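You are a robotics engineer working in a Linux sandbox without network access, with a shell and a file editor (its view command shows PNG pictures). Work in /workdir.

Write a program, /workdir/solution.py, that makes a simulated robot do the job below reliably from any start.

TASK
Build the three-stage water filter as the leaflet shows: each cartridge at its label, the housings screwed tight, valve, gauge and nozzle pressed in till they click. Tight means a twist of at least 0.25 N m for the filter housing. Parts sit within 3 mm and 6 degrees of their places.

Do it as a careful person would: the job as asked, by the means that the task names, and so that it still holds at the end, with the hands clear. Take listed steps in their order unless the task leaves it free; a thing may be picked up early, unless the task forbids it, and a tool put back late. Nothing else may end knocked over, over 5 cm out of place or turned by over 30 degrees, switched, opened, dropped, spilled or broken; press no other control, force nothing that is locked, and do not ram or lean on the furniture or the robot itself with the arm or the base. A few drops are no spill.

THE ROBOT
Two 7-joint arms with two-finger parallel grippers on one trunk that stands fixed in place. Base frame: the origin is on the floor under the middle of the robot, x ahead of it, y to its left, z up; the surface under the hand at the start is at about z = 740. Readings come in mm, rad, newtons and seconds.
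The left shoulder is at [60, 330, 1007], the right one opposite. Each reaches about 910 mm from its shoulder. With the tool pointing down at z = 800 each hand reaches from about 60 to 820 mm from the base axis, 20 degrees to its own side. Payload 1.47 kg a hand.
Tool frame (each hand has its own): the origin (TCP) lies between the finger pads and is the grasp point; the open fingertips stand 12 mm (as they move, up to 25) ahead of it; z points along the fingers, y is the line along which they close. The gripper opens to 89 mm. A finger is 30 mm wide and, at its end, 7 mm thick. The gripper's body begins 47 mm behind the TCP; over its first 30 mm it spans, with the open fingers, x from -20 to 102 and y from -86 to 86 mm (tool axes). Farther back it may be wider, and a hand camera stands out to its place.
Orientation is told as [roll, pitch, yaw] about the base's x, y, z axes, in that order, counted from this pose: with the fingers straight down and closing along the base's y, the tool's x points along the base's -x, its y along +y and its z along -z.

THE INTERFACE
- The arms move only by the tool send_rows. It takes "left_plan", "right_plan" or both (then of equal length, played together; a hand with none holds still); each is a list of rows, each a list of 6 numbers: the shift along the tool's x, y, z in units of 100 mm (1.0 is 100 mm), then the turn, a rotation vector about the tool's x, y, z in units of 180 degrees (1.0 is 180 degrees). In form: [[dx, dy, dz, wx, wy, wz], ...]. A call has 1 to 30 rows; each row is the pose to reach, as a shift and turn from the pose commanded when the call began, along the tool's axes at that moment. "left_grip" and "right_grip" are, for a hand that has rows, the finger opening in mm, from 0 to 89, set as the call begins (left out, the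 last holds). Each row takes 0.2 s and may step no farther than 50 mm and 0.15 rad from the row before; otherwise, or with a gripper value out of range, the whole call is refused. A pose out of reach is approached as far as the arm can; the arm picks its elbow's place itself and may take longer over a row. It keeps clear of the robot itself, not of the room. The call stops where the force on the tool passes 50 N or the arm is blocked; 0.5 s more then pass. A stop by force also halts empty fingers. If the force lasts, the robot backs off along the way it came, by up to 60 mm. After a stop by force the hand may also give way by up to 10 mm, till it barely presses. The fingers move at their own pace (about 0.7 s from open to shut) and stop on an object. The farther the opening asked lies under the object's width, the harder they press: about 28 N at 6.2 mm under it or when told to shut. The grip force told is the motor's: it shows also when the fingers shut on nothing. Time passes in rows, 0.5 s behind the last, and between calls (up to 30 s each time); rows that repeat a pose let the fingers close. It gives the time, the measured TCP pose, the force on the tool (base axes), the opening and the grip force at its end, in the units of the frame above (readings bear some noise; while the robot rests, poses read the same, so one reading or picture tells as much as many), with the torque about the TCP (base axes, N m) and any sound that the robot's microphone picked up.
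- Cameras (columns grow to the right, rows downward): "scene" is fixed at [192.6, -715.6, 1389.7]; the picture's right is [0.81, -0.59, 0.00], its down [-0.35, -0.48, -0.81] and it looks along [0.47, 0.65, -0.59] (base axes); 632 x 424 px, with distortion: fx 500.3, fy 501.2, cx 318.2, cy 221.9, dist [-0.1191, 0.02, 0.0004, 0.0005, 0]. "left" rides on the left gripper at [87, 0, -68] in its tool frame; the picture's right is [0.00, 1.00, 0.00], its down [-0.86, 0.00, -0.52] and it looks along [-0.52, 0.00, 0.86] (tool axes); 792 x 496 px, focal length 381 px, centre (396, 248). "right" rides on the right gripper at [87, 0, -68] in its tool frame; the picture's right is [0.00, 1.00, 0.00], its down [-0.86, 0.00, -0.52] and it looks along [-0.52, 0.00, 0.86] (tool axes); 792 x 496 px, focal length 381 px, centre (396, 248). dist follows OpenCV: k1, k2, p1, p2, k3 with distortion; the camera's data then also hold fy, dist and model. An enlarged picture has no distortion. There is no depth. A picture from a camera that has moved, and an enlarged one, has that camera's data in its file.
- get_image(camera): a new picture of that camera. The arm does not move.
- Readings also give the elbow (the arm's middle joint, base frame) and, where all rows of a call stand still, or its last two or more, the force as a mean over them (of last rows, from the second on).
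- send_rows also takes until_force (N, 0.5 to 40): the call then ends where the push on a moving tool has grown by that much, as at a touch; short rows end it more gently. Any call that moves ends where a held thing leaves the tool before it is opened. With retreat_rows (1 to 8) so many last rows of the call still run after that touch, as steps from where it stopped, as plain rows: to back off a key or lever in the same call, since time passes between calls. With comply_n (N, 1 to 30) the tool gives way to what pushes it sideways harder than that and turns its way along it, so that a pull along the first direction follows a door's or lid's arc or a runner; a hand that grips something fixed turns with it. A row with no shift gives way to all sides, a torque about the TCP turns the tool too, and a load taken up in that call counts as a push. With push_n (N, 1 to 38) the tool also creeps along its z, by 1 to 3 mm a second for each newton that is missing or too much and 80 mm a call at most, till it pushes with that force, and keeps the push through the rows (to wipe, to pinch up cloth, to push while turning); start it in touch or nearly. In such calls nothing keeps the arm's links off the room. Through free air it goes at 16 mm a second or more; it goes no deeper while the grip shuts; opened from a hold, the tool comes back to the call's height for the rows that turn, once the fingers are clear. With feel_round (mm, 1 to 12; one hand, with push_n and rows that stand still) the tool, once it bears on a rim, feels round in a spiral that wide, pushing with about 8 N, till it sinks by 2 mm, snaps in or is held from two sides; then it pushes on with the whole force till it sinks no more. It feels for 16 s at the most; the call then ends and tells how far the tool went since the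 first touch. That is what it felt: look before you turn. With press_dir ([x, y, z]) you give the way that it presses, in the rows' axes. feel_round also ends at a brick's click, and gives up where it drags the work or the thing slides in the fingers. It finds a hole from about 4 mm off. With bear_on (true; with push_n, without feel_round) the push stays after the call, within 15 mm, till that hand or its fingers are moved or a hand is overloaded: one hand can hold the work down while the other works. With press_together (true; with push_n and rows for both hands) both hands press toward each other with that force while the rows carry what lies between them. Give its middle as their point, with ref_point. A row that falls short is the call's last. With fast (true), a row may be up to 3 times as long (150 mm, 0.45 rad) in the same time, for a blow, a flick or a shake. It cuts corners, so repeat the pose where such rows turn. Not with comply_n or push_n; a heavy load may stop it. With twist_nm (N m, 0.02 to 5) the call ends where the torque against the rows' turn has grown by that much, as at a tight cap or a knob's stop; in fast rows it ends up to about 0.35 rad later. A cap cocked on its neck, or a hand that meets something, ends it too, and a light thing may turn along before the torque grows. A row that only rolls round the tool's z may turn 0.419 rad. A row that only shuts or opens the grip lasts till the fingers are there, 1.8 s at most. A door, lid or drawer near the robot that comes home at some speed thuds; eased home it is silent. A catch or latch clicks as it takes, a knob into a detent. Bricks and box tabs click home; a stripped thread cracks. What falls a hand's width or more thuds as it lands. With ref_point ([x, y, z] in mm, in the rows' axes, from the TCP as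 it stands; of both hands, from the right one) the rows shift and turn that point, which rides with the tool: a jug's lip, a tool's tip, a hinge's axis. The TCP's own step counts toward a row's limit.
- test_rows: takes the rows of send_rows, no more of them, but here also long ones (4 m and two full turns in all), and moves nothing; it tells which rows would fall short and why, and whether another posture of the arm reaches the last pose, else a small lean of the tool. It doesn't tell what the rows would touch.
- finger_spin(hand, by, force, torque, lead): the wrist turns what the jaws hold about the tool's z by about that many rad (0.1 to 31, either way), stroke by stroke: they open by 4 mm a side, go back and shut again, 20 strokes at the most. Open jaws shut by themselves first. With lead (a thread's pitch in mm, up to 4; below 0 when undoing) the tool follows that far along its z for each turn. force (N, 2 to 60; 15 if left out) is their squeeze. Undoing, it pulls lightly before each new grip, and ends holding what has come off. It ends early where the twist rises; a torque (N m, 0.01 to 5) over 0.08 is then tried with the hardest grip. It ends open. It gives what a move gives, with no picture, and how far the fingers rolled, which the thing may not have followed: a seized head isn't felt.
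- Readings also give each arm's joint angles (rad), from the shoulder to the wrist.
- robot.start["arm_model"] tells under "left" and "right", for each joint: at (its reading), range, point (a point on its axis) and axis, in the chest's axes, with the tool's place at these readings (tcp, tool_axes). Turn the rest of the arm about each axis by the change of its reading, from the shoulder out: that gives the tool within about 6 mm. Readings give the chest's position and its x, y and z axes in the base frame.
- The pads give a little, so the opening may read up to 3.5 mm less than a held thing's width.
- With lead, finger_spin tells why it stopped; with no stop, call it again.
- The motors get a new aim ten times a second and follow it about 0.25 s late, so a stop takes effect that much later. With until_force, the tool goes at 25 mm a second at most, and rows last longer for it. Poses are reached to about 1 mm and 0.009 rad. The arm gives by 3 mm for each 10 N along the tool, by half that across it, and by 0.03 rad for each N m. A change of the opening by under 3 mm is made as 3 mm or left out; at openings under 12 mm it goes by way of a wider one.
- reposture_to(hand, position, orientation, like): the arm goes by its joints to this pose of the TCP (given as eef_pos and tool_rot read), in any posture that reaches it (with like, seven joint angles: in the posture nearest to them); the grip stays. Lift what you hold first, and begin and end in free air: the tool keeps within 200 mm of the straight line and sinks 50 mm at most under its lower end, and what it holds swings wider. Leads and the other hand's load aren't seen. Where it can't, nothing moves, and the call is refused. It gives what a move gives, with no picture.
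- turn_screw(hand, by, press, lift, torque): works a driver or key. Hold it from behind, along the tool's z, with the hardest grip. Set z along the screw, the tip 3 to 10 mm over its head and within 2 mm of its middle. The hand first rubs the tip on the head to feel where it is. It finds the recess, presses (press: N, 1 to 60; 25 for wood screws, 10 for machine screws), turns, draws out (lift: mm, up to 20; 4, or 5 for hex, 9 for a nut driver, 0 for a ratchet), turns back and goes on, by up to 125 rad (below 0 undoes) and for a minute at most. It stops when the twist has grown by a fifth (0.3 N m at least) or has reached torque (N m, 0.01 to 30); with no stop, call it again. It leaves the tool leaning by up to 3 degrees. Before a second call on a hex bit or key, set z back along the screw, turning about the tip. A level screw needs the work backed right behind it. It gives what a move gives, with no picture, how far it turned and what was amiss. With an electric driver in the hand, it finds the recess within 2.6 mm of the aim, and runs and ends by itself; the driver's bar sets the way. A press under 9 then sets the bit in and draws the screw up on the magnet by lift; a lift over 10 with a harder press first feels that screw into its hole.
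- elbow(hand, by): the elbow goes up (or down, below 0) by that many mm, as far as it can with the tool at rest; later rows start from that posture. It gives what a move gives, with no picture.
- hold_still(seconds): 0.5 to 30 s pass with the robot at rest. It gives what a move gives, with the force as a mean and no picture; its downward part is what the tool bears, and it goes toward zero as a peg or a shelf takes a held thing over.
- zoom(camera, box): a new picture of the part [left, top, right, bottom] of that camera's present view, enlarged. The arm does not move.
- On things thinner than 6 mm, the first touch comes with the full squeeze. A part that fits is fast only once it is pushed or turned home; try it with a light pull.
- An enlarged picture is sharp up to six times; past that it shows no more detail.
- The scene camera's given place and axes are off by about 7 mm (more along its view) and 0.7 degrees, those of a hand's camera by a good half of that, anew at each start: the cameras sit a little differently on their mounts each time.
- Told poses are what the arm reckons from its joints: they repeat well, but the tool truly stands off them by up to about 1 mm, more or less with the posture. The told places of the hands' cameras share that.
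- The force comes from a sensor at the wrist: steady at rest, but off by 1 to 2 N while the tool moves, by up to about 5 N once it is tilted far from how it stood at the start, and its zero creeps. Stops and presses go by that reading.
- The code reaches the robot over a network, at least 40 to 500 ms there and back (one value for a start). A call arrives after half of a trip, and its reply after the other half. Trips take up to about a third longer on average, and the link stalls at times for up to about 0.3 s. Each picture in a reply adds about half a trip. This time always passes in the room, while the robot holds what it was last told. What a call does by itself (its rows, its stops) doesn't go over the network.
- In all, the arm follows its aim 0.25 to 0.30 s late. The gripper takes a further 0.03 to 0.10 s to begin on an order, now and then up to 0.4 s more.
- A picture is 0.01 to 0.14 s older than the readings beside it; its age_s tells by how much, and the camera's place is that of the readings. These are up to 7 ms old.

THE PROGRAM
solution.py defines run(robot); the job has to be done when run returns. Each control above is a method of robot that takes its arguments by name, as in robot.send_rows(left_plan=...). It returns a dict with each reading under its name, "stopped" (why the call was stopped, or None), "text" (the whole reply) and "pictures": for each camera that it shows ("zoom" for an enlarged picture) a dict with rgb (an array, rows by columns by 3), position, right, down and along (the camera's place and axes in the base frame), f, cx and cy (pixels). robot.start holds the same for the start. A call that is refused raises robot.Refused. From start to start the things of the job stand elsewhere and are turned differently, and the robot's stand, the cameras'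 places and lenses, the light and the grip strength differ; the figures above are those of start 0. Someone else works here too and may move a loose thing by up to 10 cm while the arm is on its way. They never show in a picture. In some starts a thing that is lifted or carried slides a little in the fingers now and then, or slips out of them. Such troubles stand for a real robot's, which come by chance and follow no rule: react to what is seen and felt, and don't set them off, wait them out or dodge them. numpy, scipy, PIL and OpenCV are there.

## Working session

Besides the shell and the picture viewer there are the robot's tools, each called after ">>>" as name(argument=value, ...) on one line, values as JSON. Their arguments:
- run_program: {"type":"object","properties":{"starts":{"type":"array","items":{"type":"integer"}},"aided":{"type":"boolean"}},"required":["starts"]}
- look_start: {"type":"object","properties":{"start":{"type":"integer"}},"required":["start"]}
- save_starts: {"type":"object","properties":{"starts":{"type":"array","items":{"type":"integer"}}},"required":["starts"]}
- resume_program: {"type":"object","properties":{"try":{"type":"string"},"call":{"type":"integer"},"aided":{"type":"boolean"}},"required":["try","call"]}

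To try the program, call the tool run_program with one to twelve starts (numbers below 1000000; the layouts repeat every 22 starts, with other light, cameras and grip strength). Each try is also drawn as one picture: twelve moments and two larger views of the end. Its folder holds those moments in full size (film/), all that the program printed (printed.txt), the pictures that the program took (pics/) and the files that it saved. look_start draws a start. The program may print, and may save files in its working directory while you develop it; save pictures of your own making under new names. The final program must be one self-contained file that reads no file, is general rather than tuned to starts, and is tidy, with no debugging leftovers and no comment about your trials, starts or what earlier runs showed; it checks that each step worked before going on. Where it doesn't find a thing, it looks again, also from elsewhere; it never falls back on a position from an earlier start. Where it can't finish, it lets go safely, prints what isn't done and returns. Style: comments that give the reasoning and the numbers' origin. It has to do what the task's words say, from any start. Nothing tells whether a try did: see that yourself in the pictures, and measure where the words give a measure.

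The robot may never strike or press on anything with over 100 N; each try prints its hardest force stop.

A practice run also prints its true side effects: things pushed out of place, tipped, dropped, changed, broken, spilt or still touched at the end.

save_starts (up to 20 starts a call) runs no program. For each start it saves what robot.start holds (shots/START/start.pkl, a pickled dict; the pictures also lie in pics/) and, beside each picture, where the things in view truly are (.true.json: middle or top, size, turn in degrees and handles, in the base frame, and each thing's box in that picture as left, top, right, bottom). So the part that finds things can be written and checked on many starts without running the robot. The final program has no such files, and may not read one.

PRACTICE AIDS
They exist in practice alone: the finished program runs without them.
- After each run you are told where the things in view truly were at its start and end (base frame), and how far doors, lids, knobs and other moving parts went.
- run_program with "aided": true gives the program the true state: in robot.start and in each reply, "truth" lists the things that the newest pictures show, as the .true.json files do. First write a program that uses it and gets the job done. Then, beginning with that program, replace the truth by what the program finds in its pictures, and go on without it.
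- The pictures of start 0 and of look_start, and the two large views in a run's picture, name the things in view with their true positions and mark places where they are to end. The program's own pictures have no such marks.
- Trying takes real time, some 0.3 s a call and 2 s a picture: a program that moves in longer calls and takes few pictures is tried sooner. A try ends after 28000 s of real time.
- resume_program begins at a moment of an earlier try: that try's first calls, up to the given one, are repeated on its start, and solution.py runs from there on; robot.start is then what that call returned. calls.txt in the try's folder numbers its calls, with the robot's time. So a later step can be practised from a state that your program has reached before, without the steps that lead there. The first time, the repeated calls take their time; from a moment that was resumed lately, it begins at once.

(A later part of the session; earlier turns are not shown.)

>>> run_program(starts=[7029,7030,7031,7032,7033,7034,7035,7036,7037,7038,7039])

```text
start 7029: the program ran to its end; ended at 1651 s after 757 calls; force stops 0; side effects: none; picture: runs/078_start7029/film.png
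truly, at the start (base frame, mm): seal ring middle [559.0, -380.0, 760.0], turned -89.0 degrees; core tube middle [561.0, -466.0, 790.0], turned -112.0 degrees; sediment cartridge middle [658.0, 199.0, 776.0], turned 28.0 degrees; seal ring middle [649.0, -379.0, 760.0], turned -89.0 degrees; core tube middle [608.0, -485.0, 790.0], turned -112.0 degrees; carbon cartridge middle [755.0, 186.0, 776.0], turned -1.0 degrees; seal ring middle [739.0, -378.0, 760.0], turned -89.0 degrees; core tube middle [654.0, -503.0, 790.0], turned -112.0 degrees; resin cartridge middle [575.0, 164.0, 776.0], turned -83.0 degrees; filter housing middle [594.0, 320.0, 767.0], turned 34.0 degrees; filter housing middle [725.0, 400.0, 767.0], turned -23.0 degrees; filter housing middle [752.0, 299.0, 787.0], turned -68.0 degrees; inlet valve middle [856.0, -137.0, 748.0], turned -89.0 degrees; pressure gauge middle [820.0, -207.0, 762.0], turned 10.0 degrees; outlet nozzle middle [876.0, -274.0, 747.0], turned 151.0 degrees; tube block middle [608.0, -485.0, 755.0], turned -112.0 degrees
truly, at the end (base frame, mm): seal ring middle [640.0, -80.0, 772.0], turned 66.0 degrees; sediment cartridge middle [641.0, 7.0, 820.0], turned 118.0 degrees; seal ring middle [639.0, 8.0, 772.0], turned -16.0 degrees; core tube middle [640.0, 8.0, 814.0], turned 150.0 degrees; carbon cartridge middle [640.0, -81.0, 820.0], turned -75.0 degrees; resin cartridge middle [641.0, -169.0, 820.0], turned 142.0 degrees; filter housing middle [640.0, -80.0, 821.0], turned 26.0 degrees; filter housing middle [640.0, -168.0, 821.0], turned 9.0 degrees; filter housing middle [640.0, 8.0, 821.0], turned 141.0 degrees; inlet valve middle [608.0, 88.0, 804.0], turned -88.0 degrees; pressure gauge middle [672.0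, 88.0, 794.0], turned -91.0 degrees; outlet nozzle middle [640.0, -259.0, 813.0], turned -90.0 degrees

start 7030: the program ran to its end; ended at 1866 s after 849 calls; force stops 1, the hardest at 50 N; side effects: none; picture: runs/078_start7030/film.png
truly, at the start (base frame, mm): seal ring middle [571.0, -203.0, 760.0], turned -87.0 degrees; core tube middle [638.0, -314.0, 790.0], turned -122.0 degrees; sediment cartridge middle [620.0, 351.0, 776.0], turned -174.0 degrees; seal ring middle [661.0, -198.0, 760.0], turned -87.0 degrees; core tube middle [680.0, -340.0, 790.0], turned -122.0 degrees; carbon cartridge middle [765.0, 366.0, 776.0], turned 66.0 degrees; seal ring middle [751.0, -193.0, 760.0], turned -87.0 degrees; core tube middle [723.0, -367.0, 790.0], turned -122.0 degrees; resin cartridge middle [477.0, 353.0, 776.0], turned 114.0 degrees; filter housing middle [410.0, 467.0, 767.0], turned 66.0 degrees; filter housing middle [583.0, 492.0, 767.0], turned 6.0 degrees; filter housing middle [779.0, 490.0, 767.0], turned -64.0 degrees; inlet valve middle [778.0, 125.0, 748.0], turned 124.0 degrees; pressure gauge middle [722.0, -43.0, 762.0], turned 17.0 degrees; outlet nozzle middle [848.0, -121.0, 789.0], turned -70.0 degrees; seal holder middle [661.0, -198.0, 750.0], turned -87.0 degrees
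truly, at the end (base frame, mm): core tube middle [640.0, 158.0, 814.0], turned 165.0 degrees; sediment cartridge middle [641.0, 158.0, 820.0], turned 171.0 degrees; carbon cartridge middle [640.0, 70.0, 820.0], turned 37.0 degrees; seal ring middle [639.0, 158.0, 772.0], turned -17.0 degrees; resin cartridge middle [640.0, -17.0, 820.0], turned -18.0 degrees; filter housing middle [640.0, 158.0, 821.0], turned -106.0 degrees; filter housing middle [640.0, 70.0, 821.0], turned -6.0 degrees; filter housing middle [640.0, -18.0, 821.0], turned 112.0 degrees; inlet valve middle [608.0, 238.0, 804.0], turned -88.0 degrees; pressure gauge middle [672.0, 238.0, 794.0], turned -90.0 degrees; outlet nozzle middle [640.0, -110.0, 813.0], turned -91.0 degrees
Trying again, as the outlet nozzle seems not to be where it was.
Trying again, as the resin cartridge left the fingers.

start 7031: the program ran to its end; ended at 1905 s after 861 calls; force stops 0; side effects: none; picture: runs/078_start7031/film.png
truly, at the start (base frame, mm): seal ring middle [530.0, -218.0, 760.0], turned -83.0 degrees; core tube middle [523.0, -326.0, 790.0], turned -98.0 degrees; sediment cartridge middle [706.0, 375.0, 776.0], turned 60.0 degrees; seal ring middle [620.0, -207.0, 760.0], turned -83.0 degrees; core tube middle [572.0, -332.0, 790.0], turned -98.0 degrees; carbon cartridge middle [745.0, 246.0, 776.0], turned -4.0 degrees; seal ring middle [709.0, -196.0, 760.0], turned -83.0 degrees; core tube middle [622.0, -339.0, 790.0], turned -98.0 degrees; resin cartridge middle [588.0, 289.0, 776.0], turned -78.0 degrees; filter housing middle [564.0, 441.0, 767.0], turned 160.0 degrees; filter housing middle [672.0, 485.0, 767.0], turned -154.0 degrees; filter housing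 middle [768.0, 504.0, 767.0], turned 50.0 degrees; inlet valve middle [736.0, 39.0, 749.0], turned 5.0 degrees; pressure gauge middle [723.0, -55.0, 762.0], turned -41.0 degrees; outlet nozzle middle [888.0, -46.0, 747.0], turned 42.0 degrees; seal holder middle [620.0, -207.0, 750.0], turned -83.0 degrees
truly, at the end (base frame, mm): seal ring middle [640.0, 158.0, 772.0], turned -169.0 degrees; core tube middle [640.0, 158.0, 814.0], turned 135.0 degrees; sediment cartridge middle [640.0, 159.0, 820.0], turned 150.0 degrees; carbon cartridge middle [639.0, 70.0, 820.0], turned 27.0 degrees; seal ring middle [639.0, 70.0, 772.0], turned -35.0 degrees; resin cartridge middle [640.0, -18.0, 820.0], turned 42.0 degrees; filter housing middle [640.0, 158.0, 821.0], turned -125.0 degrees; filter housing middle [640.0, 70.0, 821.0], turned 57.0 degrees; filter housing middle [640.0, -18.0, 821.0], turned 58.0 degrees; inlet valve middle [608.0, 239.0, 804.0], turned -90.0 degrees; pressure gauge middle [672.0, 238.0, 794.0], turned -91.0 degrees; outlet nozzle middle [640.0, -108.0, 813.0], turned -89.0 degrees
Trying again, as the outlet nozzle seems not to be where it was.
Trying again, as the outlet nozzle has rolled away.
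Trying again, as the sediment cartridge seems not to be where it was.

start 7032: the program ran to its end; ended at 1984 s after 802 calls; force stops 0; side effects: none; picture: runs/078_start7032/film.png
truly, at the start (base frame, mm): seal ring middle [538.0, -254.0, 760.0], turned -90.0 degrees; core tube middle [632.0, -356.0, 790.0], turned -103.0 degrees; sediment cartridge middle [726.0, 295.0, 776.0], turned 58.0 degrees; seal ring middle [628.0, -254.0, 760.0], turned -90.0 degrees; core tube middle [680.0, -367.0, 790.0], turned -103.0 degrees; carbon cartridge middle [718.0, 229.0, 776.0], turned 14.0 degrees; seal ring middle [718.0, -255.0, 760.0], turned -90.0 degrees; core tube middle [729.0, -379.0, 790.0], turned -103.0 degrees; resin cartridge middle [505.0, 157.0, 776.0], turned 58.0 degrees; filter housing middle [372.0, 428.0, 767.0], turned 121.0 degrees; filter housing middle [636.0, 464.0, 767.0], turned 161.0 degrees; filter housing middle [768.0, 417.0, 767.0], turned 131.0 degrees; inlet valve middle [766.0, 78.0, 748.0], turned -82.0 degrees; pressure gauge middle [729.0, -121.0, 762.0], turned -20.0 degrees; outlet nozzle middle [904.0, -99.0, 747.0], turned 91.0 degrees
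truly, at the end (base frame, mm): seal ring middle [640.0, -69.0, 772.0], turned -115.0 degrees; sediment cartridge middle [640.0, 108.0, 820.0], turned 43.0 degrees; seal ring middle [639.0, 20.0, 772.0], turned 87.0 degrees; carbon cartridge middle [640.0, 20.0, 820.0], turned -1.0 degrees; seal ring middle [639.0, 107.0, 772.0], turned -29.0 degrees; resin cartridge middle [640.0, -67.0, 820.0], turned 179.0 degrees; filter housing middle [640.0, -68.0, 821.0], turned 14.0 degrees; filter housing middle [640.0, 20.0, 821.0], turned 43.0 degrees; filter housing middle [640.0, 108.0, 821.0], turned -32.0 degrees; inlet valve middle [608.0, 188.0, 804.0], turned -90.0 degrees; pressure gauge middle [672.0, 188.0, 794.0], turned -91.0 degrees; outlet nozzle middle [640.0, -158.0, 813.0], turned -90.0 degrees

start 7033: the program ran to its end; ended at 2106 s after 927 calls; force stops 0; side effects: none; picture: runs/078_start7033/film.png
truly, at the start (base frame, mm): seal ring middle [579.0, -333.0, 760.0], turned -89.0 degrees; core tube middle [489.0, -407.0, 790.0], turned -97.0 degrees; sediment cartridge middle [612.0, 243.0, 776.0], turned 69.0 degrees; seal ring middle [669.0, -331.0, 760.0], turned -89.0 degrees; core tube middle [539.0, -413.0, 790.0], turned -97.0 degrees; carbon cartridge middle [748.0, 189.0, 776.0], turned -27.0 degrees; seal ring middle [759.0, -329.0, 760.0], turned -89.0 degrees; core tube middle [589.0, -419.0, 790.0], turned -97.0 degrees; resin cartridge middle [531.0, 176.0, 776.0], turned -17.0 degrees; filter housing middle [445.0, 272.0, 767.0], turned -76.0 degrees; filter housing middle [608.0, 360.0, 767.0], turned 90.0 degrees; filter housing middle [755.0, 279.0, 767.0], turned -144.0 degrees; inlet valve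 middle [719.0, -59.0, 748.0], turned 162.0 degrees; pressure gauge middle [727.0, -216.0, 759.0], turned 92.0 degrees; outlet nozzle middle [714.0, -250.0, 747.0], turned 77.0 degrees; tube block middle [539.0, -413.0, 755.0], turned -97.0 degrees
truly, at the end (base frame, mm): seal ring middle [639.0, 57.0, 772.0], turned -31.0 degrees; sediment cartridge middle [640.0, 57.0, 820.0], turned 54.0 degrees; carbon cartridge middle [639.0, -29.0, 820.0], turned -103.0 degrees; seal ring middle [641.0, -29.0, 772.0], turned 122.0 degrees; core tube middle [640.0, 58.0, 814.0], turned 150.0 degrees; resin cartridge middle [640.0, -119.0, 820.0], turned 118.0 degrees; filter housing middle [640.0, -118.0, 821.0], turned -52.0 degrees; filter housing middle [640.0, 58.0, 821.0], turned -13.0 degrees; filter housing middle [640.0, -30.0, 821.0], turned -4.0 degrees; inlet valve middle [607.0, 138.0, 804.0], turned -91.0 degrees; pressure gauge middle [672.0, 138.0, 794.0], turned -91.0 degrees; outlet nozzle middle [640.0, -208.0, 813.0], turned -90.0 degrees
Trying again, as the core tube seems not to be where it was.
Trying again, as the fingers did not close on the seal ring.
Trying again, as the fingers did not close on the resin cartridge.
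Trying again, as the filter housing seems not to be where it was.

start 7034: the program ran to its end; ended at 1854 s after 777 calls; force stops 0; side effects: none; picture: runs/078_start7034/film.png
truly, at the start (base frame, mm): seal ring middle [570.0, -299.0, 760.0], turned -91.0 degrees; core tube middle [558.0, -411.0, 790.0], turned -120.0 degrees; sediment cartridge middle [698.0, 251.0, 776.0], turned 28.0 degrees; seal ring middle [660.0, -300.0, 760.0], turned -91.0 degrees; core tube middle [602.0, -436.0, 790.0], turned -120.0 degrees; carbon cartridge middle [775.0, 192.0, 776.0], turned 85.0 degrees; seal ring middle [750.0, -301.0, 760.0], turned -91.0 degrees; core tube middle [645.0, -462.0, 790.0], turned -120.0 degrees; resin cartridge middle [466.0, 157.0, 776.0], turned 127.0 degrees; filter housing middle [520.0, 338.0, 767.0], turned 129.0 degrees; filter housing middle [520.0, 458.0, 767.0], turned -44.0 degrees; filter housing middle [665.0, 363.0, 767.0], turned 176.0 degrees; inlet valve middle [757.0, -24.0, 748.0], turned 69.0 degrees; pressure gauge middle [778.0, -157.0, 770.0], turned -89.0 degrees; outlet nozzle middle [740.0, -170.0, 747.0], turned -15.0 degrees; seal holder middle [660.0, -300.0, 750.0], turned -91.0 degrees
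truly, at the end (base frame, mm): seal ring middle [640.0, -30.0, 772.0], turned -78.0 degrees; sediment cartridge middle [640.0, 58.0, 820.0], turned 118.0 degrees; seal ring middle [639.0, 58.0, 772.0], turned 141.0 degrees; carbon cartridge middle [639.0, -29.0, 820.0], turned 11.0 degrees; core tube middle [640.0, 58.0, 814.0], turned 135.0 degrees; resin cartridge middle [640.0, -118.0, 820.0], turned -83.0 degrees; filter housing middle [640.0, 58.0, 821.0], turned 58.0 degrees; filter housing middle [640.0, -118.0, 821.0], turned 22.0 degrees; filter housing middle [640.0, -30.0, 821.0], turned 43.0 degrees; inlet valve middle [608.0, 138.0, 804.0], turned -90.0 degrees; pressure gauge middle [672.0, 138.0, 794.0], turned -91.0 degrees; outlet nozzle middle [640.0, -207.0, 813.0], turned -90.0 degrees

start 7035: the program ran to its end; ended at 2263 s after 910 calls; force stops 0; side effects: none; picture: runs/078_start7035/film.png
truly, at the start (base frame, mm): seal ring middle [561.0, -300.0, 760.0], turned -94.0 degrees; core tube middle [588.0, -418.0, 790.0], turned -80.0 degrees; sediment cartridge middle [434.0, 227.0, 776.0], turned -114.0 degrees; seal ring middle [651.0, -306.0, 760.0], turned -94.0 degrees; core tube middle [637.0, -410.0, 790.0], turned -80.0 degrees; carbon cartridge middle [703.0, 221.0, 776.0], turned -28.0 degrees; seal ring middle [741.0, -312.0, 760.0], turned -94.0 degrees; core tube middle [686.0, -401.0, 790.0], turned -80.0 degrees; resin cartridge middle [467.0, 147.0, 776.0], turned -173.0 degrees; filter housing middle [541.0, 351.0, 767.0], turned 126.0 degrees; filter housing middle [652.0, 350.0, 767.0], turned -35.0 degrees; filter housing middle [750.0, 355.0, 787.0], turned -90.0 degrees; inlet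 valve middle [880.0, -77.0, 748.0], turned -108.0 degrees; pressure gauge middle [724.0, -152.0, 762.0], turned -14.0 degrees; outlet nozzle middle [886.0, -230.0, 747.0], turned -119.0 degrees; tube block middle [637.0, -410.0, 755.0], turned -80.0 degrees
truly, at the end (base frame, mm): seal ring middle [641.0, -31.0, 772.0], turned -115.0 degrees; sediment cartridge middle [640.0, 57.0, 820.0], turned 26.0 degrees; seal ring middle [639.0, 58.0, 772.0], turned -96.0 degrees; core tube middle [640.0, 58.0, 814.0], turned 162.0 degrees; carbon cartridge middle [640.0, -29.0, 820.0], turned -103.0 degrees; resin cartridge middle [640.0, -118.0, 820.0], turned 98.0 degrees; filter housing middle [640.0, 58.0, 821.0], turned 58.0 degrees; filter housing middle [640.0, -30.0, 821.0], turned -4.0 degrees; filter housing middle [640.0, -118.0, 821.0], turned 26.0 degrees; inlet valve middle [608.0, 138.0, 804.0], turned -90.0 degrees; pressure gauge middle [672.0, 138.0, 794.0], turned -91.0 degrees; outlet nozzle middle [640.0, -208.0, 813.0], turned -90.0 degrees
Trying again, as the fingers did not close on the seal ring.
Trying again, as the filter housing left the fingers.
Trying again, as the outlet nozzle left the fingers.

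start 7036: the program ran to its end; ended at 2112 s after 927 calls; force stops 0; side effects: none; picture: runs/078_start7036/film.png
truly, at the start (base frame, mm): seal ring middle [604.0, -201.0, 760.0], turned -103.0 degrees; core tube middle [707.0, -361.0, 790.0], turned -75.0 degrees; sediment cartridge middle [694.0, 343.0, 776.0], turned -8.0 degrees; seal ring middle [692.0, -221.0, 760.0], turned -103.0 degrees; core tube middle [755.0, -348.0, 790.0], turned -75.0 degrees; carbon cartridge middle [767.0, 244.0, 776.0], turned -63.0 degrees; seal ring middle [780.0, -240.0, 760.0], turned -103.0 degrees; core tube middle [804.0, -334.0, 790.0], turned -75.0 degrees; resin cartridge middle [450.0, 204.0, 776.0], turned 16.0 degrees; filter housing middle [446.0, 369.0, 767.0], turned 74.0 degrees; filter housing middle [638.0, 448.0, 767.0], turned 29.0 degrees; filter housing middle [749.0, 481.0, 767.0], turned 95.0 degrees; inlet valve middle [724.0, -40.0, 748.0], turned -17.0 degrees; pressure gauge middle [854.0, -2.0, 762.0], turned -24.0 degrees; outlet nozzle middle [777.0, -120.0, 789.0], turned -90.0 degrees; seal holder middle [692.0, -221.0, 750.0], turned -103.0 degrees
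truly, at the end (base frame, mm): seal ring middle [639.0, 70.0, 772.0], turned -78.0 degrees; sediment cartridge middle [640.0, 158.0, 820.0], turned -33.0 degrees; seal ring middle [640.0, 158.0, 772.0], turned -47.0 degrees; carbon cartridge middle [639.0, 69.0, 820.0], turned -17.0 degrees; core tube middle [640.0, 158.0, 814.0], turned -28.0 degrees; resin cartridge middle [639.0, -18.0, 820.0], turned 0.0 degrees; filter housing middle [640.0, -18.0, 821.0], turned 6.0 degrees; filter housing middle [640.0, 158.0, 821.0], turned -109.0 degrees; filter housing middle [640.0, 70.0, 821.0], turned 58.0 degrees; inlet valve middle [609.0, 238.0, 804.0], turned -90.0 degrees; pressure gauge middle [672.0, 238.0, 794.0], turned -91.0 degrees; outlet nozzle middle [640.0, -108.0, 813.0], turned -91.0 degrees
Trying again, as the outlet nozzle seems not to be where it was.
Trying again, as the inlet valve left the fingers.
Trying again, as the filter housing seems not to be where it was.
Trying again, as the filter housing left the fingers.
Trying again, as the right arm falls short of its goal.

start 7037: the program ran to its end; ended at 1960 s after 847 calls; force stops 0; side effects: none; picture: runs/078_start7037/film.png
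truly, at the start (base frame, mm): seal ring middle [570.0, -320.0, 760.0], turned -90.0 degrees; core tube middle [476.0, -402.0, 790.0], turned -110.0 degrees; sediment cartridge middle [776.0, 251.0, 776.0], turned 173.0 degrees; seal ring middle [660.0, -320.0, 760.0], turned -90.0 degrees; core tube middle [523.0, -420.0, 790.0], turned -110.0 degrees; carbon cartridge middle [707.0, 311.0, 776.0], turned 81.0 degrees; seal ring middle [750.0, -320.0, 760.0], turned -90.0 degrees; core tube middle [570.0, -437.0, 790.0], turned -110.0 degrees; resin cartridge middle [424.0, 158.0, 776.0], turned -135.0 degrees; filter housing middle [503.0, 420.0, 767.0], turned 91.0 degrees; filter housing middle [629.0, 442.0, 767.0], turned 18.0 degrees; filter housing middle [763.0, 434.0, 767.0], turned 54.0 degrees; inlet valve middle [753.0, -10.0, 748.0], turned -103.0 degrees; pressure gauge middle [837.0, -142.0, 762.0], turned 156.0 degrees; outlet nozzle middle [771.0, -251.0, 747.0], turned 66.0 degrees; tube block middle [523.0, -420.0, 755.0], turned -110.0 degrees
truly, at the end (base frame, mm): sediment cartridge middle [641.0, 58.0, 820.0], turned 142.0 degrees; seal ring middle [639.0, -118.0, 772.0], turned 146.0 degrees; carbon cartridge middle [641.0, -30.0, 820.0], turned 51.0 degrees; seal ring middle [640.0, -30.0, 772.0], turned -20.0 degrees; core tube middle [640.0, -118.0, 814.0], turned -135.0 degrees; resin cartridge middle [641.0, -118.0, 820.0], turned -165.0 degrees; filter housing middle [640.0, -30.0, 821.0], turned 42.0 degrees; filter housing middle [640.0, 58.0, 821.0], turned -35.0 degrees; filter housing middle [640.0, -118.0, 821.0], turned 26.0 degrees; inlet valve middle [608.0, 138.0, 804.0], turned -91.0 degrees; pressure gauge middle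 [672.0, 138.0, 794.0], turned -91.0 degrees; outlet nozzle middle [640.0, -209.0, 813.0], turned -90.0 degrees
Trying again, as the fingers did not close on the seal ring.

start 7038: the program ran to its end; ended at 1985 s after 982 calls; force stops 1, the hardest at 50 N; side effects: none; picture: runs/078_start7038/film.png
truly, at the start (base frame, mm): seal ring middle [492.0, -217.0, 760.0], turned -91.0 degrees; core tube middle [661.0, -331.0, 790.0], turned -94.0 degrees; sediment cartridge middle [752.0, 259.0, 776.0], turned -34.0 degrees; seal ring middle [582.0, -219.0, 760.0], turned -91.0 degrees; core tube middle [711.0, -334.0, 790.0], turned -94.0 degrees; carbon cartridge middle [749.0, 354.0, 776.0], turned -75.0 degrees; seal ring middle [672.0, -221.0, 760.0], turned -91.0 degrees; core tube middle [760.0, -338.0, 790.0], turned -94.0 degrees; resin cartridge middle [416.0, 293.0, 776.0], turned -132.0 degrees; filter housing middle [605.0, 591.0, 767.0], turned -168.0 degrees; filter housing middle [654.0, 428.0, 767.0], turned -52.0 degrees; filter housing middle [728.0, 539.0, 767.0], turned -168.0 degrees; inlet valve middle [739.0, 147.0, 748.0], turned 14.0 degrees; pressure gauge middle [864.0, 61.0, 762.0], turned 163.0 degrees; outlet nozzle middle [735.0, -95.0, 747.0], turned -20.0 degrees; seal holder middle [582.0, -219.0, 750.0], turned -91.0 degrees
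truly, at the end (base frame, mm): sediment cartridge middle [641.0, 158.0, 820.0], turned 116.0 degrees; seal ring middle [640.0, -18.0, 772.0], turned 165.0 degrees; core tube middle [640.0, -18.0, 814.0], turned -120.0 degrees; carbon cartridge middle [640.0, 70.0, 820.0], turned -105.0 degrees; seal ring middle [639.0, 70.0, 772.0], turned 49.0 degrees; resin cartridge middle [640.0, -18.0, 820.0], turned -12.0 degrees; filter housing middle [640.0, 70.0, 821.0], turned 59.0 degrees; filter housing middle [640.0, -18.0, 821.0], turned 23.0 degrees; filter housing middle [640.0, 158.0, 821.0], turned -106.0 degrees; inlet valve middle [608.0, 238.0, 804.0], turned -90.0 degrees; pressure gauge middle [672.0, 238.0, 794.0], turned -91.0 degrees; outlet nozzle middle [640.0, -108.0, 813.0], turned -89.0 degrees
Trying again, as the fingers did not close on the seal ring.
Trying again, as the right hand has met something.
Trying again, as the fingers did not close on the seal ring.
Trying again, as the outlet nozzle is held so that it can't be set down.
Trying again, as the outlet nozzle left the fingers.

start 7039: the program ran to its end; ended at 2076 s after 804 calls; force stops 0; side effects: none; picture: runs/078_start7039/film.png
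truly, at the start (base frame, mm): seal ring middle [495.0, -272.0, 760.0], turned -113.0 degrees; core tube middle [598.0, -454.0, 790.0], turned -77.0 degrees; sediment cartridge middle [712.0, 245.0, 776.0], turned -2.0 degrees; seal ring middle [578.0, -308.0, 760.0], turned -113.0 degrees; core tube middle [647.0, -443.0, 790.0], turned -77.0 degrees; carbon cartridge middle [742.0, 181.0, 776.0], turned -168.0 degrees; seal ring middle [660.0, -344.0, 760.0], turned -113.0 degrees; core tube middle [695.0, -432.0, 790.0], turned -77.0 degrees; resin cartridge middle [558.0, 206.0, 776.0], turned 95.0 degrees; filter housing middle [451.0, 427.0, 767.0], turned 177.0 degrees; filter housing middle [706.0, 337.0, 767.0], turned 37.0 degrees; filter housing middle [804.0, 449.0, 767.0], turned 112.0 degrees; inlet valve middle [744.0, 1.0, 748.0], turned 152.0 degrees; pressure gauge middle [880.0, -151.0, 762.0], turned -164.0 degrees; outlet nozzle middle [782.0, -240.0, 747.0], turned 87.0 degrees
truly, at the end (base frame, mm): seal ring middle [640.0, -30.0, 772.0], turned 117.0 degrees; core tube middle [640.0, 58.0, 814.0], turned 180.0 degrees; sediment cartridge middle [640.0, 58.0, 820.0], turned -17.0 degrees; carbon cartridge middle [639.0, -30.0, 820.0], turned 117.0 degrees; seal ring middle [640.0, 57.0, 772.0], turned -122.0 degrees; resin cartridge middle [640.0, -118.0, 820.0], turned 63.0 degrees; filter housing middle [640.0, 58.0, 821.0], turned 18.0 degrees; filter housing middle [640.0, -30.0, 821.0], turned 43.0 degrees; filter housing middle [640.0, -118.0, 821.0], turned 25.0 degrees; inlet valve middle [608.0, 138.0, 804.0], turned -89.0 degrees; pressure gauge middle [672.0, 138.0, 794.0], turned -91.0 degrees; outlet nozzle middle [640.0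, -208.0, 813.0], turned -91.0 degrees
```

>>> run_program(starts=[7018,7019,7020,7021,7022,7023,7024,7025,7026,7027,7028])

```text
start 7018: the program ran to its end; ended at 1827 s after 827 calls; force stops 0; side effects: none; picture: runs/079_start7018/film.png
truly, at the start (base frame, mm): seal ring middle [507.0, -322.0, 760.0], turned -82.0 degrees; core tube middle [540.0, -414.0, 790.0], turned -103.0 degrees; sediment cartridge middle [763.0, 261.0, 776.0], turned -169.0 degrees; seal ring middle [596.0, -309.0, 760.0], turned -82.0 degrees; core tube middle [588.0, -425.0, 790.0], turned -103.0 degrees; carbon cartridge middle [810.0, 196.0, 776.0], turned -28.0 degrees; seal ring middle [685.0, -296.0, 760.0], turned -82.0 degrees; core tube middle [637.0, -436.0, 790.0], turned -103.0 degrees; resin cartridge middle [635.0, 271.0, 776.0], turned -55.0 degrees; filter housing middle [549.0, 388.0, 767.0], turned 31.0 degrees; filter housing middle [526.0, 243.0, 787.0], turned -114.0 degrees; filter housing middle [735.0, 376.0, 767.0], turned 156.0 degrees; inlet valve middle [786.0, 50.0, 748.0], turned 143.0 degrees; pressure gauge middle [884.0, -150.0, 762.0], turned -117.0 degrees; outlet nozzle middle [886.0, -254.0, 747.0], turned -96.0 degrees; seal holder middle [596.0, -309.0, 750.0], turned -82.0 degrees
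truly, at the end (base frame, mm): sediment cartridge middle [641.0, 57.0, 820.0], turned -137.0 degrees; seal ring middle [640.0, -31.0, 772.0], turned 158.0 degrees; carbon cartridge middle [639.0, -30.0, 820.0], turned -43.0 degrees; seal ring middle [639.0, 57.0, 772.0], turned -125.0 degrees; core tube middle [640.0, 58.0, 814.0], turned 150.0 degrees; resin cartridge middle [639.0, -117.0, 820.0], turned 59.0 degrees; filter housing middle [640.0, -30.0, 821.0], turned 38.0 degrees; filter housing middle [640.0, 58.0, 821.0], turned 83.0 degrees; filter housing middle [640.0, -118.0, 821.0], turned 27.0 degrees; inlet valve middle [608.0, 138.0, 804.0], turned -90.0 degrees; pressure gauge middle [672.0, 138.0, 794.0], turned -91.0 degrees; outlet nozzle middle [640.0, -209.0, 813.0], turned -91.0 degrees
Trying again, as the resin cartridge left the fingers.

start 7019: the program ran to its end; ended at 1700 s after 796 calls; force stops 0; side effects: none; picture: runs/079_start7019/film.png
truly, at the start (base frame, mm): seal ring middle [524.0, -221.0, 760.0], turned -88.0 degrees; core tube middle [571.0, -347.0, 790.0], turned -87.0 degrees; sediment cartridge middle [705.0, 317.0, 776.0], turned -119.0 degrees; seal ring middle [614.0, -218.0, 760.0], turned -88.0 degrees; core tube middle [621.0, -345.0, 790.0], turned -87.0 degrees; carbon cartridge middle [811.0, 265.0, 776.0], turned 126.0 degrees; seal ring middle [704.0, -216.0, 760.0], turned -88.0 degrees; core tube middle [671.0, -343.0, 790.0], turned -87.0 degrees; resin cartridge middle [543.0, 298.0, 776.0], turned -57.0 degrees; filter housing middle [435.0, 439.0, 767.0], turned 163.0 degrees; filter housing middle [586.0, 410.0, 767.0], turned -69.0 degrees; filter housing middle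 [719.0, 457.0, 767.0], turned 49.0 degrees; inlet valve middle [717.0, 92.0, 748.0], turned 155.0 degrees; pressure gauge middle [743.0, -99.0, 762.0], turned -7.0 degrees; outlet nozzle middle [835.0, -126.0, 747.0], turned -155.0 degrees; seal holder middle [614.0, -218.0, 750.0], turned -88.0 degrees
truly, at the end (base frame, mm): seal ring middle [639.0, 159.0, 772.0], turned -123.0 degrees; core tube middle [640.0, 158.0, 814.0], turned 150.0 degrees; sediment cartridge middle [641.0, 158.0, 820.0], turned 91.0 degrees; seal ring middle [640.0, 69.0, 772.0], turned -45.0 degrees; carbon cartridge middle [640.0, 70.0, 820.0], turned -10.0 degrees; seal ring middle [639.0, -18.0, 772.0], turned 176.0 degrees; resin cartridge middle [640.0, -19.0, 820.0], turned 63.0 degrees; filter housing middle [640.0, 70.0, 821.0], turned 13.0 degrees; filter housing middle [640.0, -18.0, 821.0], turned 41.0 degrees; filter housing middle [640.0, 158.0, 821.0], turned -108.0 degrees; inlet valve middle [608.0, 238.0, 804.0], turned -91.0 degrees; pressure gauge middle [672.0, 238.0, 794.0], turned -91.0 degrees; outlet nozzle middle [640.0, -109.0, 813.0], turned -90.0 degrees
Trying again, as the seal ring seems not to be where it was.

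start 7020: the program ran to its end; ended at 1918 s after 886 calls; force stops 0; side effects: none; picture: runs/079_start7020/film.png
truly, at the start (base frame, mm): seal ring middle [562.0, -432.0, 760.0], turned -90.0 degrees; core tube middle [576.0, -517.0, 790.0], turned -96.0 degrees; sediment cartridge middle [540.0, 161.0, 776.0], turned 23.0 degrees; seal ring middle [652.0, -432.0, 760.0], turned -90.0 degrees; core tube middle [626.0, -522.0, 790.0], turned -96.0 degrees; carbon cartridge middle [748.0, -48.0, 776.0], turned -9.0 degrees; seal ring middle [742.0, -431.0, 760.0], turned -90.0 degrees; core tube middle [675.0, -528.0, 790.0], turned -96.0 degrees; resin cartridge middle [514.0, 11.0, 776.0], turned -72.0 degrees; filter housing middle [427.0, 234.0, 767.0], turned -159.0 degrees; filter housing middle [575.0, 277.0, 787.0], turned -59.0 degrees; filter housing middle [693.0, 314.0, 767.0], turned 10.0 degrees; inlet valve middle [821.0, -168.0, 748.0], turned -1.0 degrees; pressure gauge middle [812.0, -221.0, 759.0], turned 106.0 degrees; outlet nozzle middle [842.0, -312.0, 747.0], turned 162.0 degrees; tube block middle [626.0, -522.0, 755.0], turned -96.0 degrees
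truly, at the end (base frame, mm): sediment cartridge middle [639.0, -42.0, 820.0], turned 158.0 degrees; carbon cartridge middle [639.0, -130.0, 820.0], turned -9.0 degrees; resin cartridge middle [641.0, -217.0, 820.0], turned -102.0 degrees; filter housing middle [640.0, -130.0, 821.0], turned 118.0 degrees; filter housing middle [640.0, -42.0, 821.0], turned -129.0 degrees; filter housing middle [640.0, -218.0, 821.0], turned -3.0 degrees; pressure gauge middle [672.0, 38.0, 794.0], turned -90.0 degrees; outlet nozzle middle [640.0, -308.0, 813.0], turned -90.0 degrees
Trying again, as the outlet nozzle seems not to be where it was.
Trying again, as the filter housing seems not to be where it was.
Trying again, as the filter housing seems not to be where it was.

start 7021: the program ran to its end; ended at 2009 s after 959 calls; force stops 0; side effects: none; picture: runs/079_start7021/film.png
truly, at the start (base frame, mm): seal ring middle [548.0, -326.0, 760.0], turned -82.0 degrees; core tube middle [638.0, -432.0, 790.0], turned -89.0 degrees; sediment cartridge middle [645.0, 237.0, 776.0], turned -176.0 degrees; seal ring middle [637.0, -313.0, 760.0], turned -82.0 degrees; core tube middle [688.0, -431.0, 790.0], turned -89.0 degrees; carbon cartridge middle [761.0, 138.0, 776.0], turned 53.0 degrees; seal ring middle [726.0, -300.0, 760.0], turned -82.0 degrees; core tube middle [738.0, -431.0, 790.0], turned -89.0 degrees; resin cartridge middle [501.0, 201.0, 776.0], turned -12.0 degrees; filter housing middle [405.0, 348.0, 767.0], turned 99.0 degrees; filter housing middle [565.0, 320.0, 767.0], turned -117.0 degrees; filter housing middle [746.0, 331.0, 767.0], turned -11.0 degrees; inlet valve middle [763.0, 0.0, 748.0], turned 117.0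 degrees; pressure gauge middle [728.0, -104.0, 762.0], turned 25.0 degrees; outlet nozzle middle [872.0, -213.0, 789.0], turned -164.0 degrees; seal holder middle [637.0, -313.0, 750.0], turned -82.0 degrees
truly, at the end (base frame, mm): seal ring middle [641.0, -118.0, 772.0], turned -110.0 degrees; sediment cartridge middle [640.0, 57.0, 820.0], turned 169.0 degrees; core tube middle [640.0, -118.0, 814.0], turned 45.0 degrees; carbon cartridge middle [640.0, -30.0, 820.0], turned 39.0 degrees; resin cartridge middle [641.0, -119.0, 820.0], turned -41.0 degrees; filter housing middle [640.0, -30.0, 821.0], turned 42.0 degrees; filter housing middle [640.0, 58.0, 821.0], turned 34.0 degrees; filter housing middle [640.0, -118.0, 821.0], turned 13.0 degrees; inlet valve middle [608.0, 138.0, 804.0], turned -90.0 degrees; pressure gauge middle [672.0, 138.0, 794.0], turned -91.0 degrees; outlet nozzle middle [640.0, -208.0, 813.0], turned -91.0 degrees
Trying again, as the sediment cartridge seems not to be where it was.
Trying again, as the filter housing left the fingers.
Trying again, as the fingers met something on their way.
Trying again, as the outlet nozzle seems not to be where it was.
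Trying again, as the fingers did not close on the outlet nozzle.

start 7022: the program ran to its end; ended at 2155 s after 994 calls; force stops 0; side effects: none; picture: runs/079_start7022/film.png
truly, at the start (base frame, mm): seal ring middle [502.0, -290.0, 760.0], turned -96.0 degrees; core tube middle [525.0, -428.0, 790.0], turned -72.0 degrees; sediment cartridge middle [617.0, 309.0, 776.0], turned -162.0 degrees; seal ring middle [591.0, -300.0, 760.0], turned -96.0 degrees; core tube middle [573.0, -413.0, 790.0], turned -72.0 degrees; carbon cartridge middle [796.0, 286.0, 776.0], turned 15.0 degrees; seal ring middle [681.0, -309.0, 760.0], turned -96.0 degrees; core tube middle [620.0, -398.0, 790.0], turned -72.0 degrees; resin cartridge middle [575.0, 231.0, 776.0], turned 172.0 degrees; filter housing middle [516.0, 362.0, 767.0], turned -63.0 degrees; filter housing middle [593.0, 453.0, 767.0], turned -27.0 degrees; filter housing middle [692.0, 425.0, 767.0], turned 43.0 degrees; inlet valve middle [773.0, 24.0, 748.0], turned -120.0 degrees; pressure gauge middle [731.0, -168.0, 762.0], turned 79.0 degrees; outlet nozzle middle [904.0, -148.0, 747.0], turned 27.0 degrees; seal holder middle [591.0, -300.0, 750.0], turned -96.0 degrees
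truly, at the end (base frame, mm): sediment cartridge middle [641.0, 57.0, 820.0], turned -111.0 degrees; carbon cartridge middle [640.0, -30.0, 820.0], turned -15.0 degrees; seal ring middle [641.0, -119.0, 772.0], turned -52.0 degrees; core tube middle [640.0, -118.0, 814.0], turned -87.0 degrees; resin cartridge middle [640.0, -118.0, 820.0], turned 75.0 degrees; filter housing middle [640.0, 58.0, 821.0], turned -162.0 degrees; filter housing middle [640.0, -118.0, 821.0], turned -139.0 degrees; filter housing middle [640.0, -30.0, 821.0], turned 153.0 degrees; inlet valve middle [608.0, 138.0, 804.0], turned -90.0 degrees; pressure gauge middle [672.0, 138.0, 794.0], turned -90.0 degrees; outlet nozzle middle [640.0, -208.0, 813.0], turned -92.0 degrees
Trying again, as the outlet nozzle left the fingers.
Trying again, as the sediment cartridge left the fingers.
Trying again, as the sediment cartridge left the fingers.
Trying again, as the sediment cartridge does not go into its place.
Trying again, as the resin cartridge hangs askew.
Trying again, as the resin cartridge left the fingers.
Trying again, as the inlet valve left the fingers.

start 7023: the program ran to its end; ended at 2067 s after 967 calls; force stops 0; side effects: none; picture: runs/079_start7023/film.png
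truly, at the start (base frame, mm): seal ring middle [590.0, -299.0, 760.0], turned -86.0 degrees; core tube middle [634.0, -397.0, 790.0], turned -108.0 degrees; sediment cartridge middle [748.0, 253.0, 776.0], turned -91.0 degrees; seal ring middle [680.0, -293.0, 760.0], turned -86.0 degrees; core tube middle [681.0, -413.0, 790.0], turned -108.0 degrees; carbon cartridge middle [756.0, 163.0, 776.0], turned 64.0 degrees; seal ring middle [770.0, -287.0, 760.0], turned -86.0 degrees; core tube middle [729.0, -428.0, 790.0], turned -108.0 degrees; resin cartridge middle [476.0, 248.0, 776.0], turned 47.0 degrees; filter housing middle [495.0, 377.0, 767.0], turned 124.0 degrees; filter housing middle [617.0, 397.0, 767.0], turned -92.0 degrees; filter housing middle [819.0, 465.0, 767.0], turned 86.0 degrees; inlet valve middle [729.0, -42.0, 748.0], turned -28.0 degrees; pressure gauge middle [829.0, -174.0, 762.0], turned -22.0 degrees; outlet nozzle middle [733.0, -196.0, 747.0], turned -20.0 degrees
truly, at the end (base frame, mm): 
Trying again, as the fingers did not close on the seal ring.
Trying again, as the seal ring left the fingers.
Trying again, as the carbon cartridge left the fingers.
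Trying again, as the outlet nozzle hangs askew.

start 7024: the program ran to its end; ended at 1680 s after 743 calls; force stops 1, the hardest at 50 N; side effects: none; picture: runs/079_start7024/film.png
truly, at the start (base frame, mm): seal ring middle [510.0, -369.0, 760.0], turned -88.0 degrees; core tube middle [685.0, -469.0, 790.0], turned -122.0 degrees; sediment cartridge middle [743.0, 202.0, 776.0], turned 95.0 degrees; seal ring middle [600.0, -365.0, 760.0], turned -88.0 degrees; core tube middle [728.0, -495.0, 790.0], turned -122.0 degrees; carbon cartridge middle [742.0, 107.0, 776.0], turned 166.0 degrees; seal ring middle [690.0, -361.0, 760.0], turned -88.0 degrees; core tube middle [770.0, -522.0, 790.0], turned -122.0 degrees; resin cartridge middle [490.0, 117.0, 776.0], turned -117.0 degrees; filter housing middle [519.0, 351.0, 767.0], turned 32.0 degrees; filter housing middle [634.0, 308.0, 767.0], turned 38.0 degrees; filter housing middle [725.0, 353.0, 767.0], turned -168.0 degrees; inlet valve middle [859.0, -177.0, 748.0], turned 28.0 degrees; pressure gauge middle [742.0, -147.0, 762.0], turned -137.0 degrees; outlet nozzle middle [690.0, -317.0, 751.0], turned -125.0 degrees; seal holder middle [600.0, -365.0, 750.0], turned -88.0 degrees
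truly, at the end (base frame, mm): seal ring middle [640.0, 9.0, 772.0], turned -117.0 degrees; sediment cartridge middle [640.0, 9.0, 820.0], turned 80.0 degrees; seal ring middle [640.0, -81.0, 772.0], turned -88.0 degrees; carbon cartridge middle [640.0, -79.0, 820.0], turned 151.0 degrees; core tube middle [640.0, 8.0, 814.0], turned -75.0 degrees; resin cartridge middle [640.0, -167.0, 820.0], turned -102.0 degrees; filter housing middle [640.0, 8.0, 821.0], turned -18.0 degrees; filter housing middle [640.0, -168.0, 821.0], turned -58.0 degrees; filter housing middle [640.0, -80.0, 821.0], turned 12.0 degrees; inlet valve middle [608.0, 88.0, 804.0], turned -90.0 degrees; pressure gauge middle [672.0, 88.0, 794.0], turned -91.0 degrees; outlet nozzle middle [640.0, -258.0, 813.0], turned -91.0 degrees

start 7025: the program ran to its end; ended at 1890 s after 860 calls; force stops 0; side effects: none; picture: runs/079_start7025/film.png
truly, at the start (base frame, mm): seal ring middle [532.0, -409.0, 760.0], turned -89.0 degrees; core tube middle [498.0, -494.0, 790.0], turned -94.0 degrees; sediment cartridge middle [529.0, 112.0, 776.0], turned 152.0 degrees; seal ring middle [622.0, -407.0, 760.0], turned -89.0 degrees; core tube middle [548.0, -497.0, 790.0], turned -94.0 degrees; carbon cartridge middle [801.0, 56.0, 776.0], turned 50.0 degrees; seal ring middle [712.0, -405.0, 760.0], turned -89.0 degrees; core tube middle [598.0, -501.0, 790.0], turned -94.0 degrees; resin cartridge middle [370.0, 49.0, 776.0], turned -98.0 degrees; filter housing middle [433.0, 231.0, 767.0], turned 79.0 degrees; filter housing middle [602.0, 230.0, 767.0], turned -114.0 degrees; filter housing middle [739.0, 240.0, 767.0], turned -12.0 degrees; inlet valve middle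 [855.0, -232.0, 748.0], turned 38.0 degrees; pressure gauge middle [728.0, -214.0, 758.0], turned -109.0 degrees; outlet nozzle middle [881.0, -362.0, 747.0], turned -66.0 degrees; tube block middle [548.0, -497.0, 755.0], turned -94.0 degrees
truly, at the end (base frame, mm): seal ring middle [640.0, -43.0, 772.0], turned -66.0 degrees; sediment cartridge middle [639.0, -41.0, 820.0], turned 137.0 degrees; seal ring middle [641.0, -130.0, 772.0], turned 131.0 degrees; core tube middle [640.0, -42.0, 814.0], turned 101.0 degrees; carbon cartridge middle [640.0, -131.0, 820.0], turned -14.0 degrees; resin cartridge middle [640.0, -218.0, 820.0], turned -144.0 degrees; filter housing middle [640.0, -130.0, 821.0], turned 0.0 degrees; filter housing middle [640.0, -42.0, 821.0], turned -105.0 degrees; filter housing middle [640.0, -218.0, 821.0], turned 0.0 degrees; inlet valve middle [608.0, 38.0, 804.0], turned -90.0 degrees; pressure gauge middle [672.0, 38.0, 794.0], turned -90.0 degrees; outlet nozzle middle [640.0, -309.0, 813.0], turned -89.0 degrees
Trying again, as the filter housing left the fingers.
Trying again, as the outlet nozzle left the fingers.

start 7026: the program ran to its end; ended at 2240 s after 974 calls; force stops 1, the hardest at 50 N; side effects: none; picture: runs/079_start7026/film.png
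truly, at the start (base frame, mm): seal ring middle [797.0, -77.0, 760.0], turned 74.0 degrees; core tube middle [749.0, 104.0, 790.0], turned 95.0 degrees; sediment cartridge middle [726.0, -552.0, 776.0], turned 112.0 degrees; seal ring middle [710.0, -52.0, 760.0], turned 74.0 degrees; core tube middle [699.0, 100.0, 790.0], turned 95.0 degrees; carbon cartridge middle [499.0, -551.0, 776.0], turned 17.0 degrees; seal ring middle [624.0, -28.0, 760.0], turned 74.0 degrees; core tube middle [649.0, 95.0, 790.0], turned 95.0 degrees; resin cartridge middle [841.0, -512.0, 776.0], turned 43.0 degrees; filter housing middle [596.0, -680.0, 767.0], turned -14.0 degrees; filter housing middle [728.0, -709.0, 767.0], turned -65.0 degrees; filter housing middle [575.0, -807.0, 767.0], turned -117.0 degrees; inlet valve middle [352.0, -304.0, 748.0], turned -98.0 degrees; pressure gauge middle [387.0, -205.0, 762.0], turned 8.0 degrees; outlet nozzle middle [318.0, -178.0, 747.0], turned 172.0 degrees; leaflet middle [347.0, -554.0, 873.0], turned 94.0 degrees
truly, at the end (base frame, mm): seal ring middle [610.0, -232.0, 772.0], turned -167.0 degrees; core tube middle [610.0, -232.0, 814.0], turned 60.0 degrees; sediment cartridge middle [610.0, -408.0, 820.0], turned -37.0 degrees; seal ring middle [610.0, -320.0, 772.0], turned -46.0 degrees; carbon cartridge middle [610.0, -319.0, 820.0], turned 135.0 degrees; resin cartridge middle [610.0, -233.0, 820.0], turned -61.0 degrees; filter housing middle [610.0, -408.0, 821.0], turned 109.0 degrees; filter housing middle [610.0, -232.0, 821.0], turned -59.0 degrees; filter housing middle [610.0, -320.0, 821.0], turned -134.0 degrees; inlet valve middle [642.0, -488.0, 804.0], turned 90.0 degrees; pressure gauge middle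 [578.0, -488.0, 794.0], turned 89.0 degrees; outlet nozzle middle [610.0, -141.0, 813.0], turned 89.0 degrees; leaflet middle [347.0, -554.0, 873.0], turned 94.0 degrees
Trying again, as the fingers did not close on the seal ring.
Trying again, as the left arm falls short of its goal.
Trying again, as the leaflet seems not to be where it was.

start 7027: the program ran to its end; ended at 1864 s after 862 calls; force stops 0; side effects: none; picture: runs/079_start7027/film.png
truly, at the start (base frame, mm): seal ring middle [553.0, -338.0, 760.0], turned -79.0 degrees; core tube middle [543.0, -438.0, 790.0], turned -84.0 degrees; sediment cartridge middle [649.0, 309.0, 776.0], turned 40.0 degrees; seal ring middle [642.0, -321.0, 760.0], turned -79.0 degrees; core tube middle [593.0, -433.0, 790.0], turned -84.0 degrees; carbon cartridge middle [747.0, 282.0, 776.0], turned -45.0 degrees; seal ring middle [730.0, -304.0, 760.0], turned -79.0 degrees; core tube middle [642.0, -428.0, 790.0], turned -84.0 degrees; resin cartridge middle [622.0, 238.0, 776.0], turned -111.0 degrees; filter housing middle [551.0, 338.0, 767.0], turned -31.0 degrees; filter housing middle [701.0, 400.0, 767.0], turned 57.0 degrees; filter housing middle [794.0, 458.0, 767.0], turned 37.0 degrees; inlet valve middle [785.0, 9.0, 748.0], turned -30.0 degrees; pressure gauge middle [871.0, -108.0, 762.0], turned -159.0 degrees; outlet nozzle middle [858.0, -220.0, 747.0], turned -86.0 degrees; tube block middle [593.0, -433.0, 755.0], turned -84.0 degrees
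truly, at the end (base frame, mm): seal ring middle [640.0, -29.0, 772.0], turned -126.0 degrees; sediment cartridge middle [640.0, 58.0, 820.0], turned 6.0 degrees; seal ring middle [640.0, 58.0, 772.0], turned 128.0 degrees; carbon cartridge middle [639.0, -30.0, 820.0], turned -75.0 degrees; core tube middle [640.0, 58.0, 814.0], turned 163.0 degrees; resin cartridge middle [639.0, -119.0, 820.0], turned -20.0 degrees; filter housing middle [640.0, -30.0, 821.0], turned 9.0 degrees; filter housing middle [640.0, 58.0, 821.0], turned -19.0 degrees; filter housing middle [640.0, -118.0, 821.0], turned 29.0 degrees; inlet valve middle [608.0, 138.0, 804.0], turned -90.0 degrees; pressure gauge middle [672.0, 138.0, 794.0], turned -91.0 degrees; outlet nozzle middle [640.0, -208.0, 813.0], turned -91.0 degrees
Trying again, as the fingers did not close on the seal ring.
Trying again, as the filter housing seems not to be where it was.

start 7028: the program ran to its end; ended at 2139 s after 825 calls; force stops 0; side effects: none; picture: runs/079_start7028/film.png
truly, at the start (base frame, mm): seal ring middle [557.0, -302.0, 760.0], turned -98.0 degrees; core tube middle [495.0, -453.0, 790.0], turned -67.0 degrees; sediment cartridge middle [624.0, 291.0, 776.0], turned 37.0 degrees; seal ring middle [646.0, -314.0, 760.0], turned -98.0 degrees; core tube middle [541.0, -434.0, 790.0], turned -67.0 degrees; carbon cartridge middle [768.0, 238.0, 776.0], turned -62.0 degrees; seal ring middle [736.0, -326.0, 760.0], turned -98.0 degrees; core tube middle [587.0, -415.0, 790.0], turned -67.0 degrees; resin cartridge middle [437.0, 201.0, 776.0], turned -179.0 degrees; filter housing middle [385.0, 271.0, 767.0], turned -43.0 degrees; filter housing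 middle [595.0, 461.0, 767.0], turned 42.0 degrees; filter housing middle [704.0, 389.0, 767.0], turned -58.0 degrees; inlet valve middle [803.0, -75.0, 753.0], turned -93.0 degrees; pressure gauge middle [871.0, -113.0, 762.0], turned 8.0 degrees; outlet nozzle middle [767.0, -215.0, 747.0], turned 93.0 degrees; tube block middle [541.0, -434.0, 755.0], turned -67.0 degrees
truly, at the end (base frame, mm): seal ring middle [640.0, -30.0, 772.0], turned -110.0 degrees; sediment cartridge middle [641.0, 57.0, 820.0], turned 6.0 degrees; seal ring middle [639.0, 57.0, 772.0], turned 59.0 degrees; carbon cartridge middle [640.0, -31.0, 820.0], turned -152.0 degrees; seal ring middle [640.0, -119.0, 772.0], turned -50.0 degrees; resin cartridge middle [640.0, -117.0, 820.0], turned 136.0 degrees; filter housing middle [640.0, -30.0, 821.0], turned 22.0 degrees; filter housing middle [640.0, 58.0, 821.0], turned -122.0 degrees; filter housing middle [640.0, -118.0, 821.0], turned 11.0 degrees; inlet valve middle [608.0, 138.0, 804.0], turned -90.0 degrees; pressure gauge middle [672.0, 138.0, 794.0], turned -91.0 degrees; outlet nozzle middle [640.0, -210.0, 813.0], turned -90.0 degrees
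Trying again, as the pressure gauge seems not to be where it was.
Trying again, as the outlet nozzle left the fingers.
```

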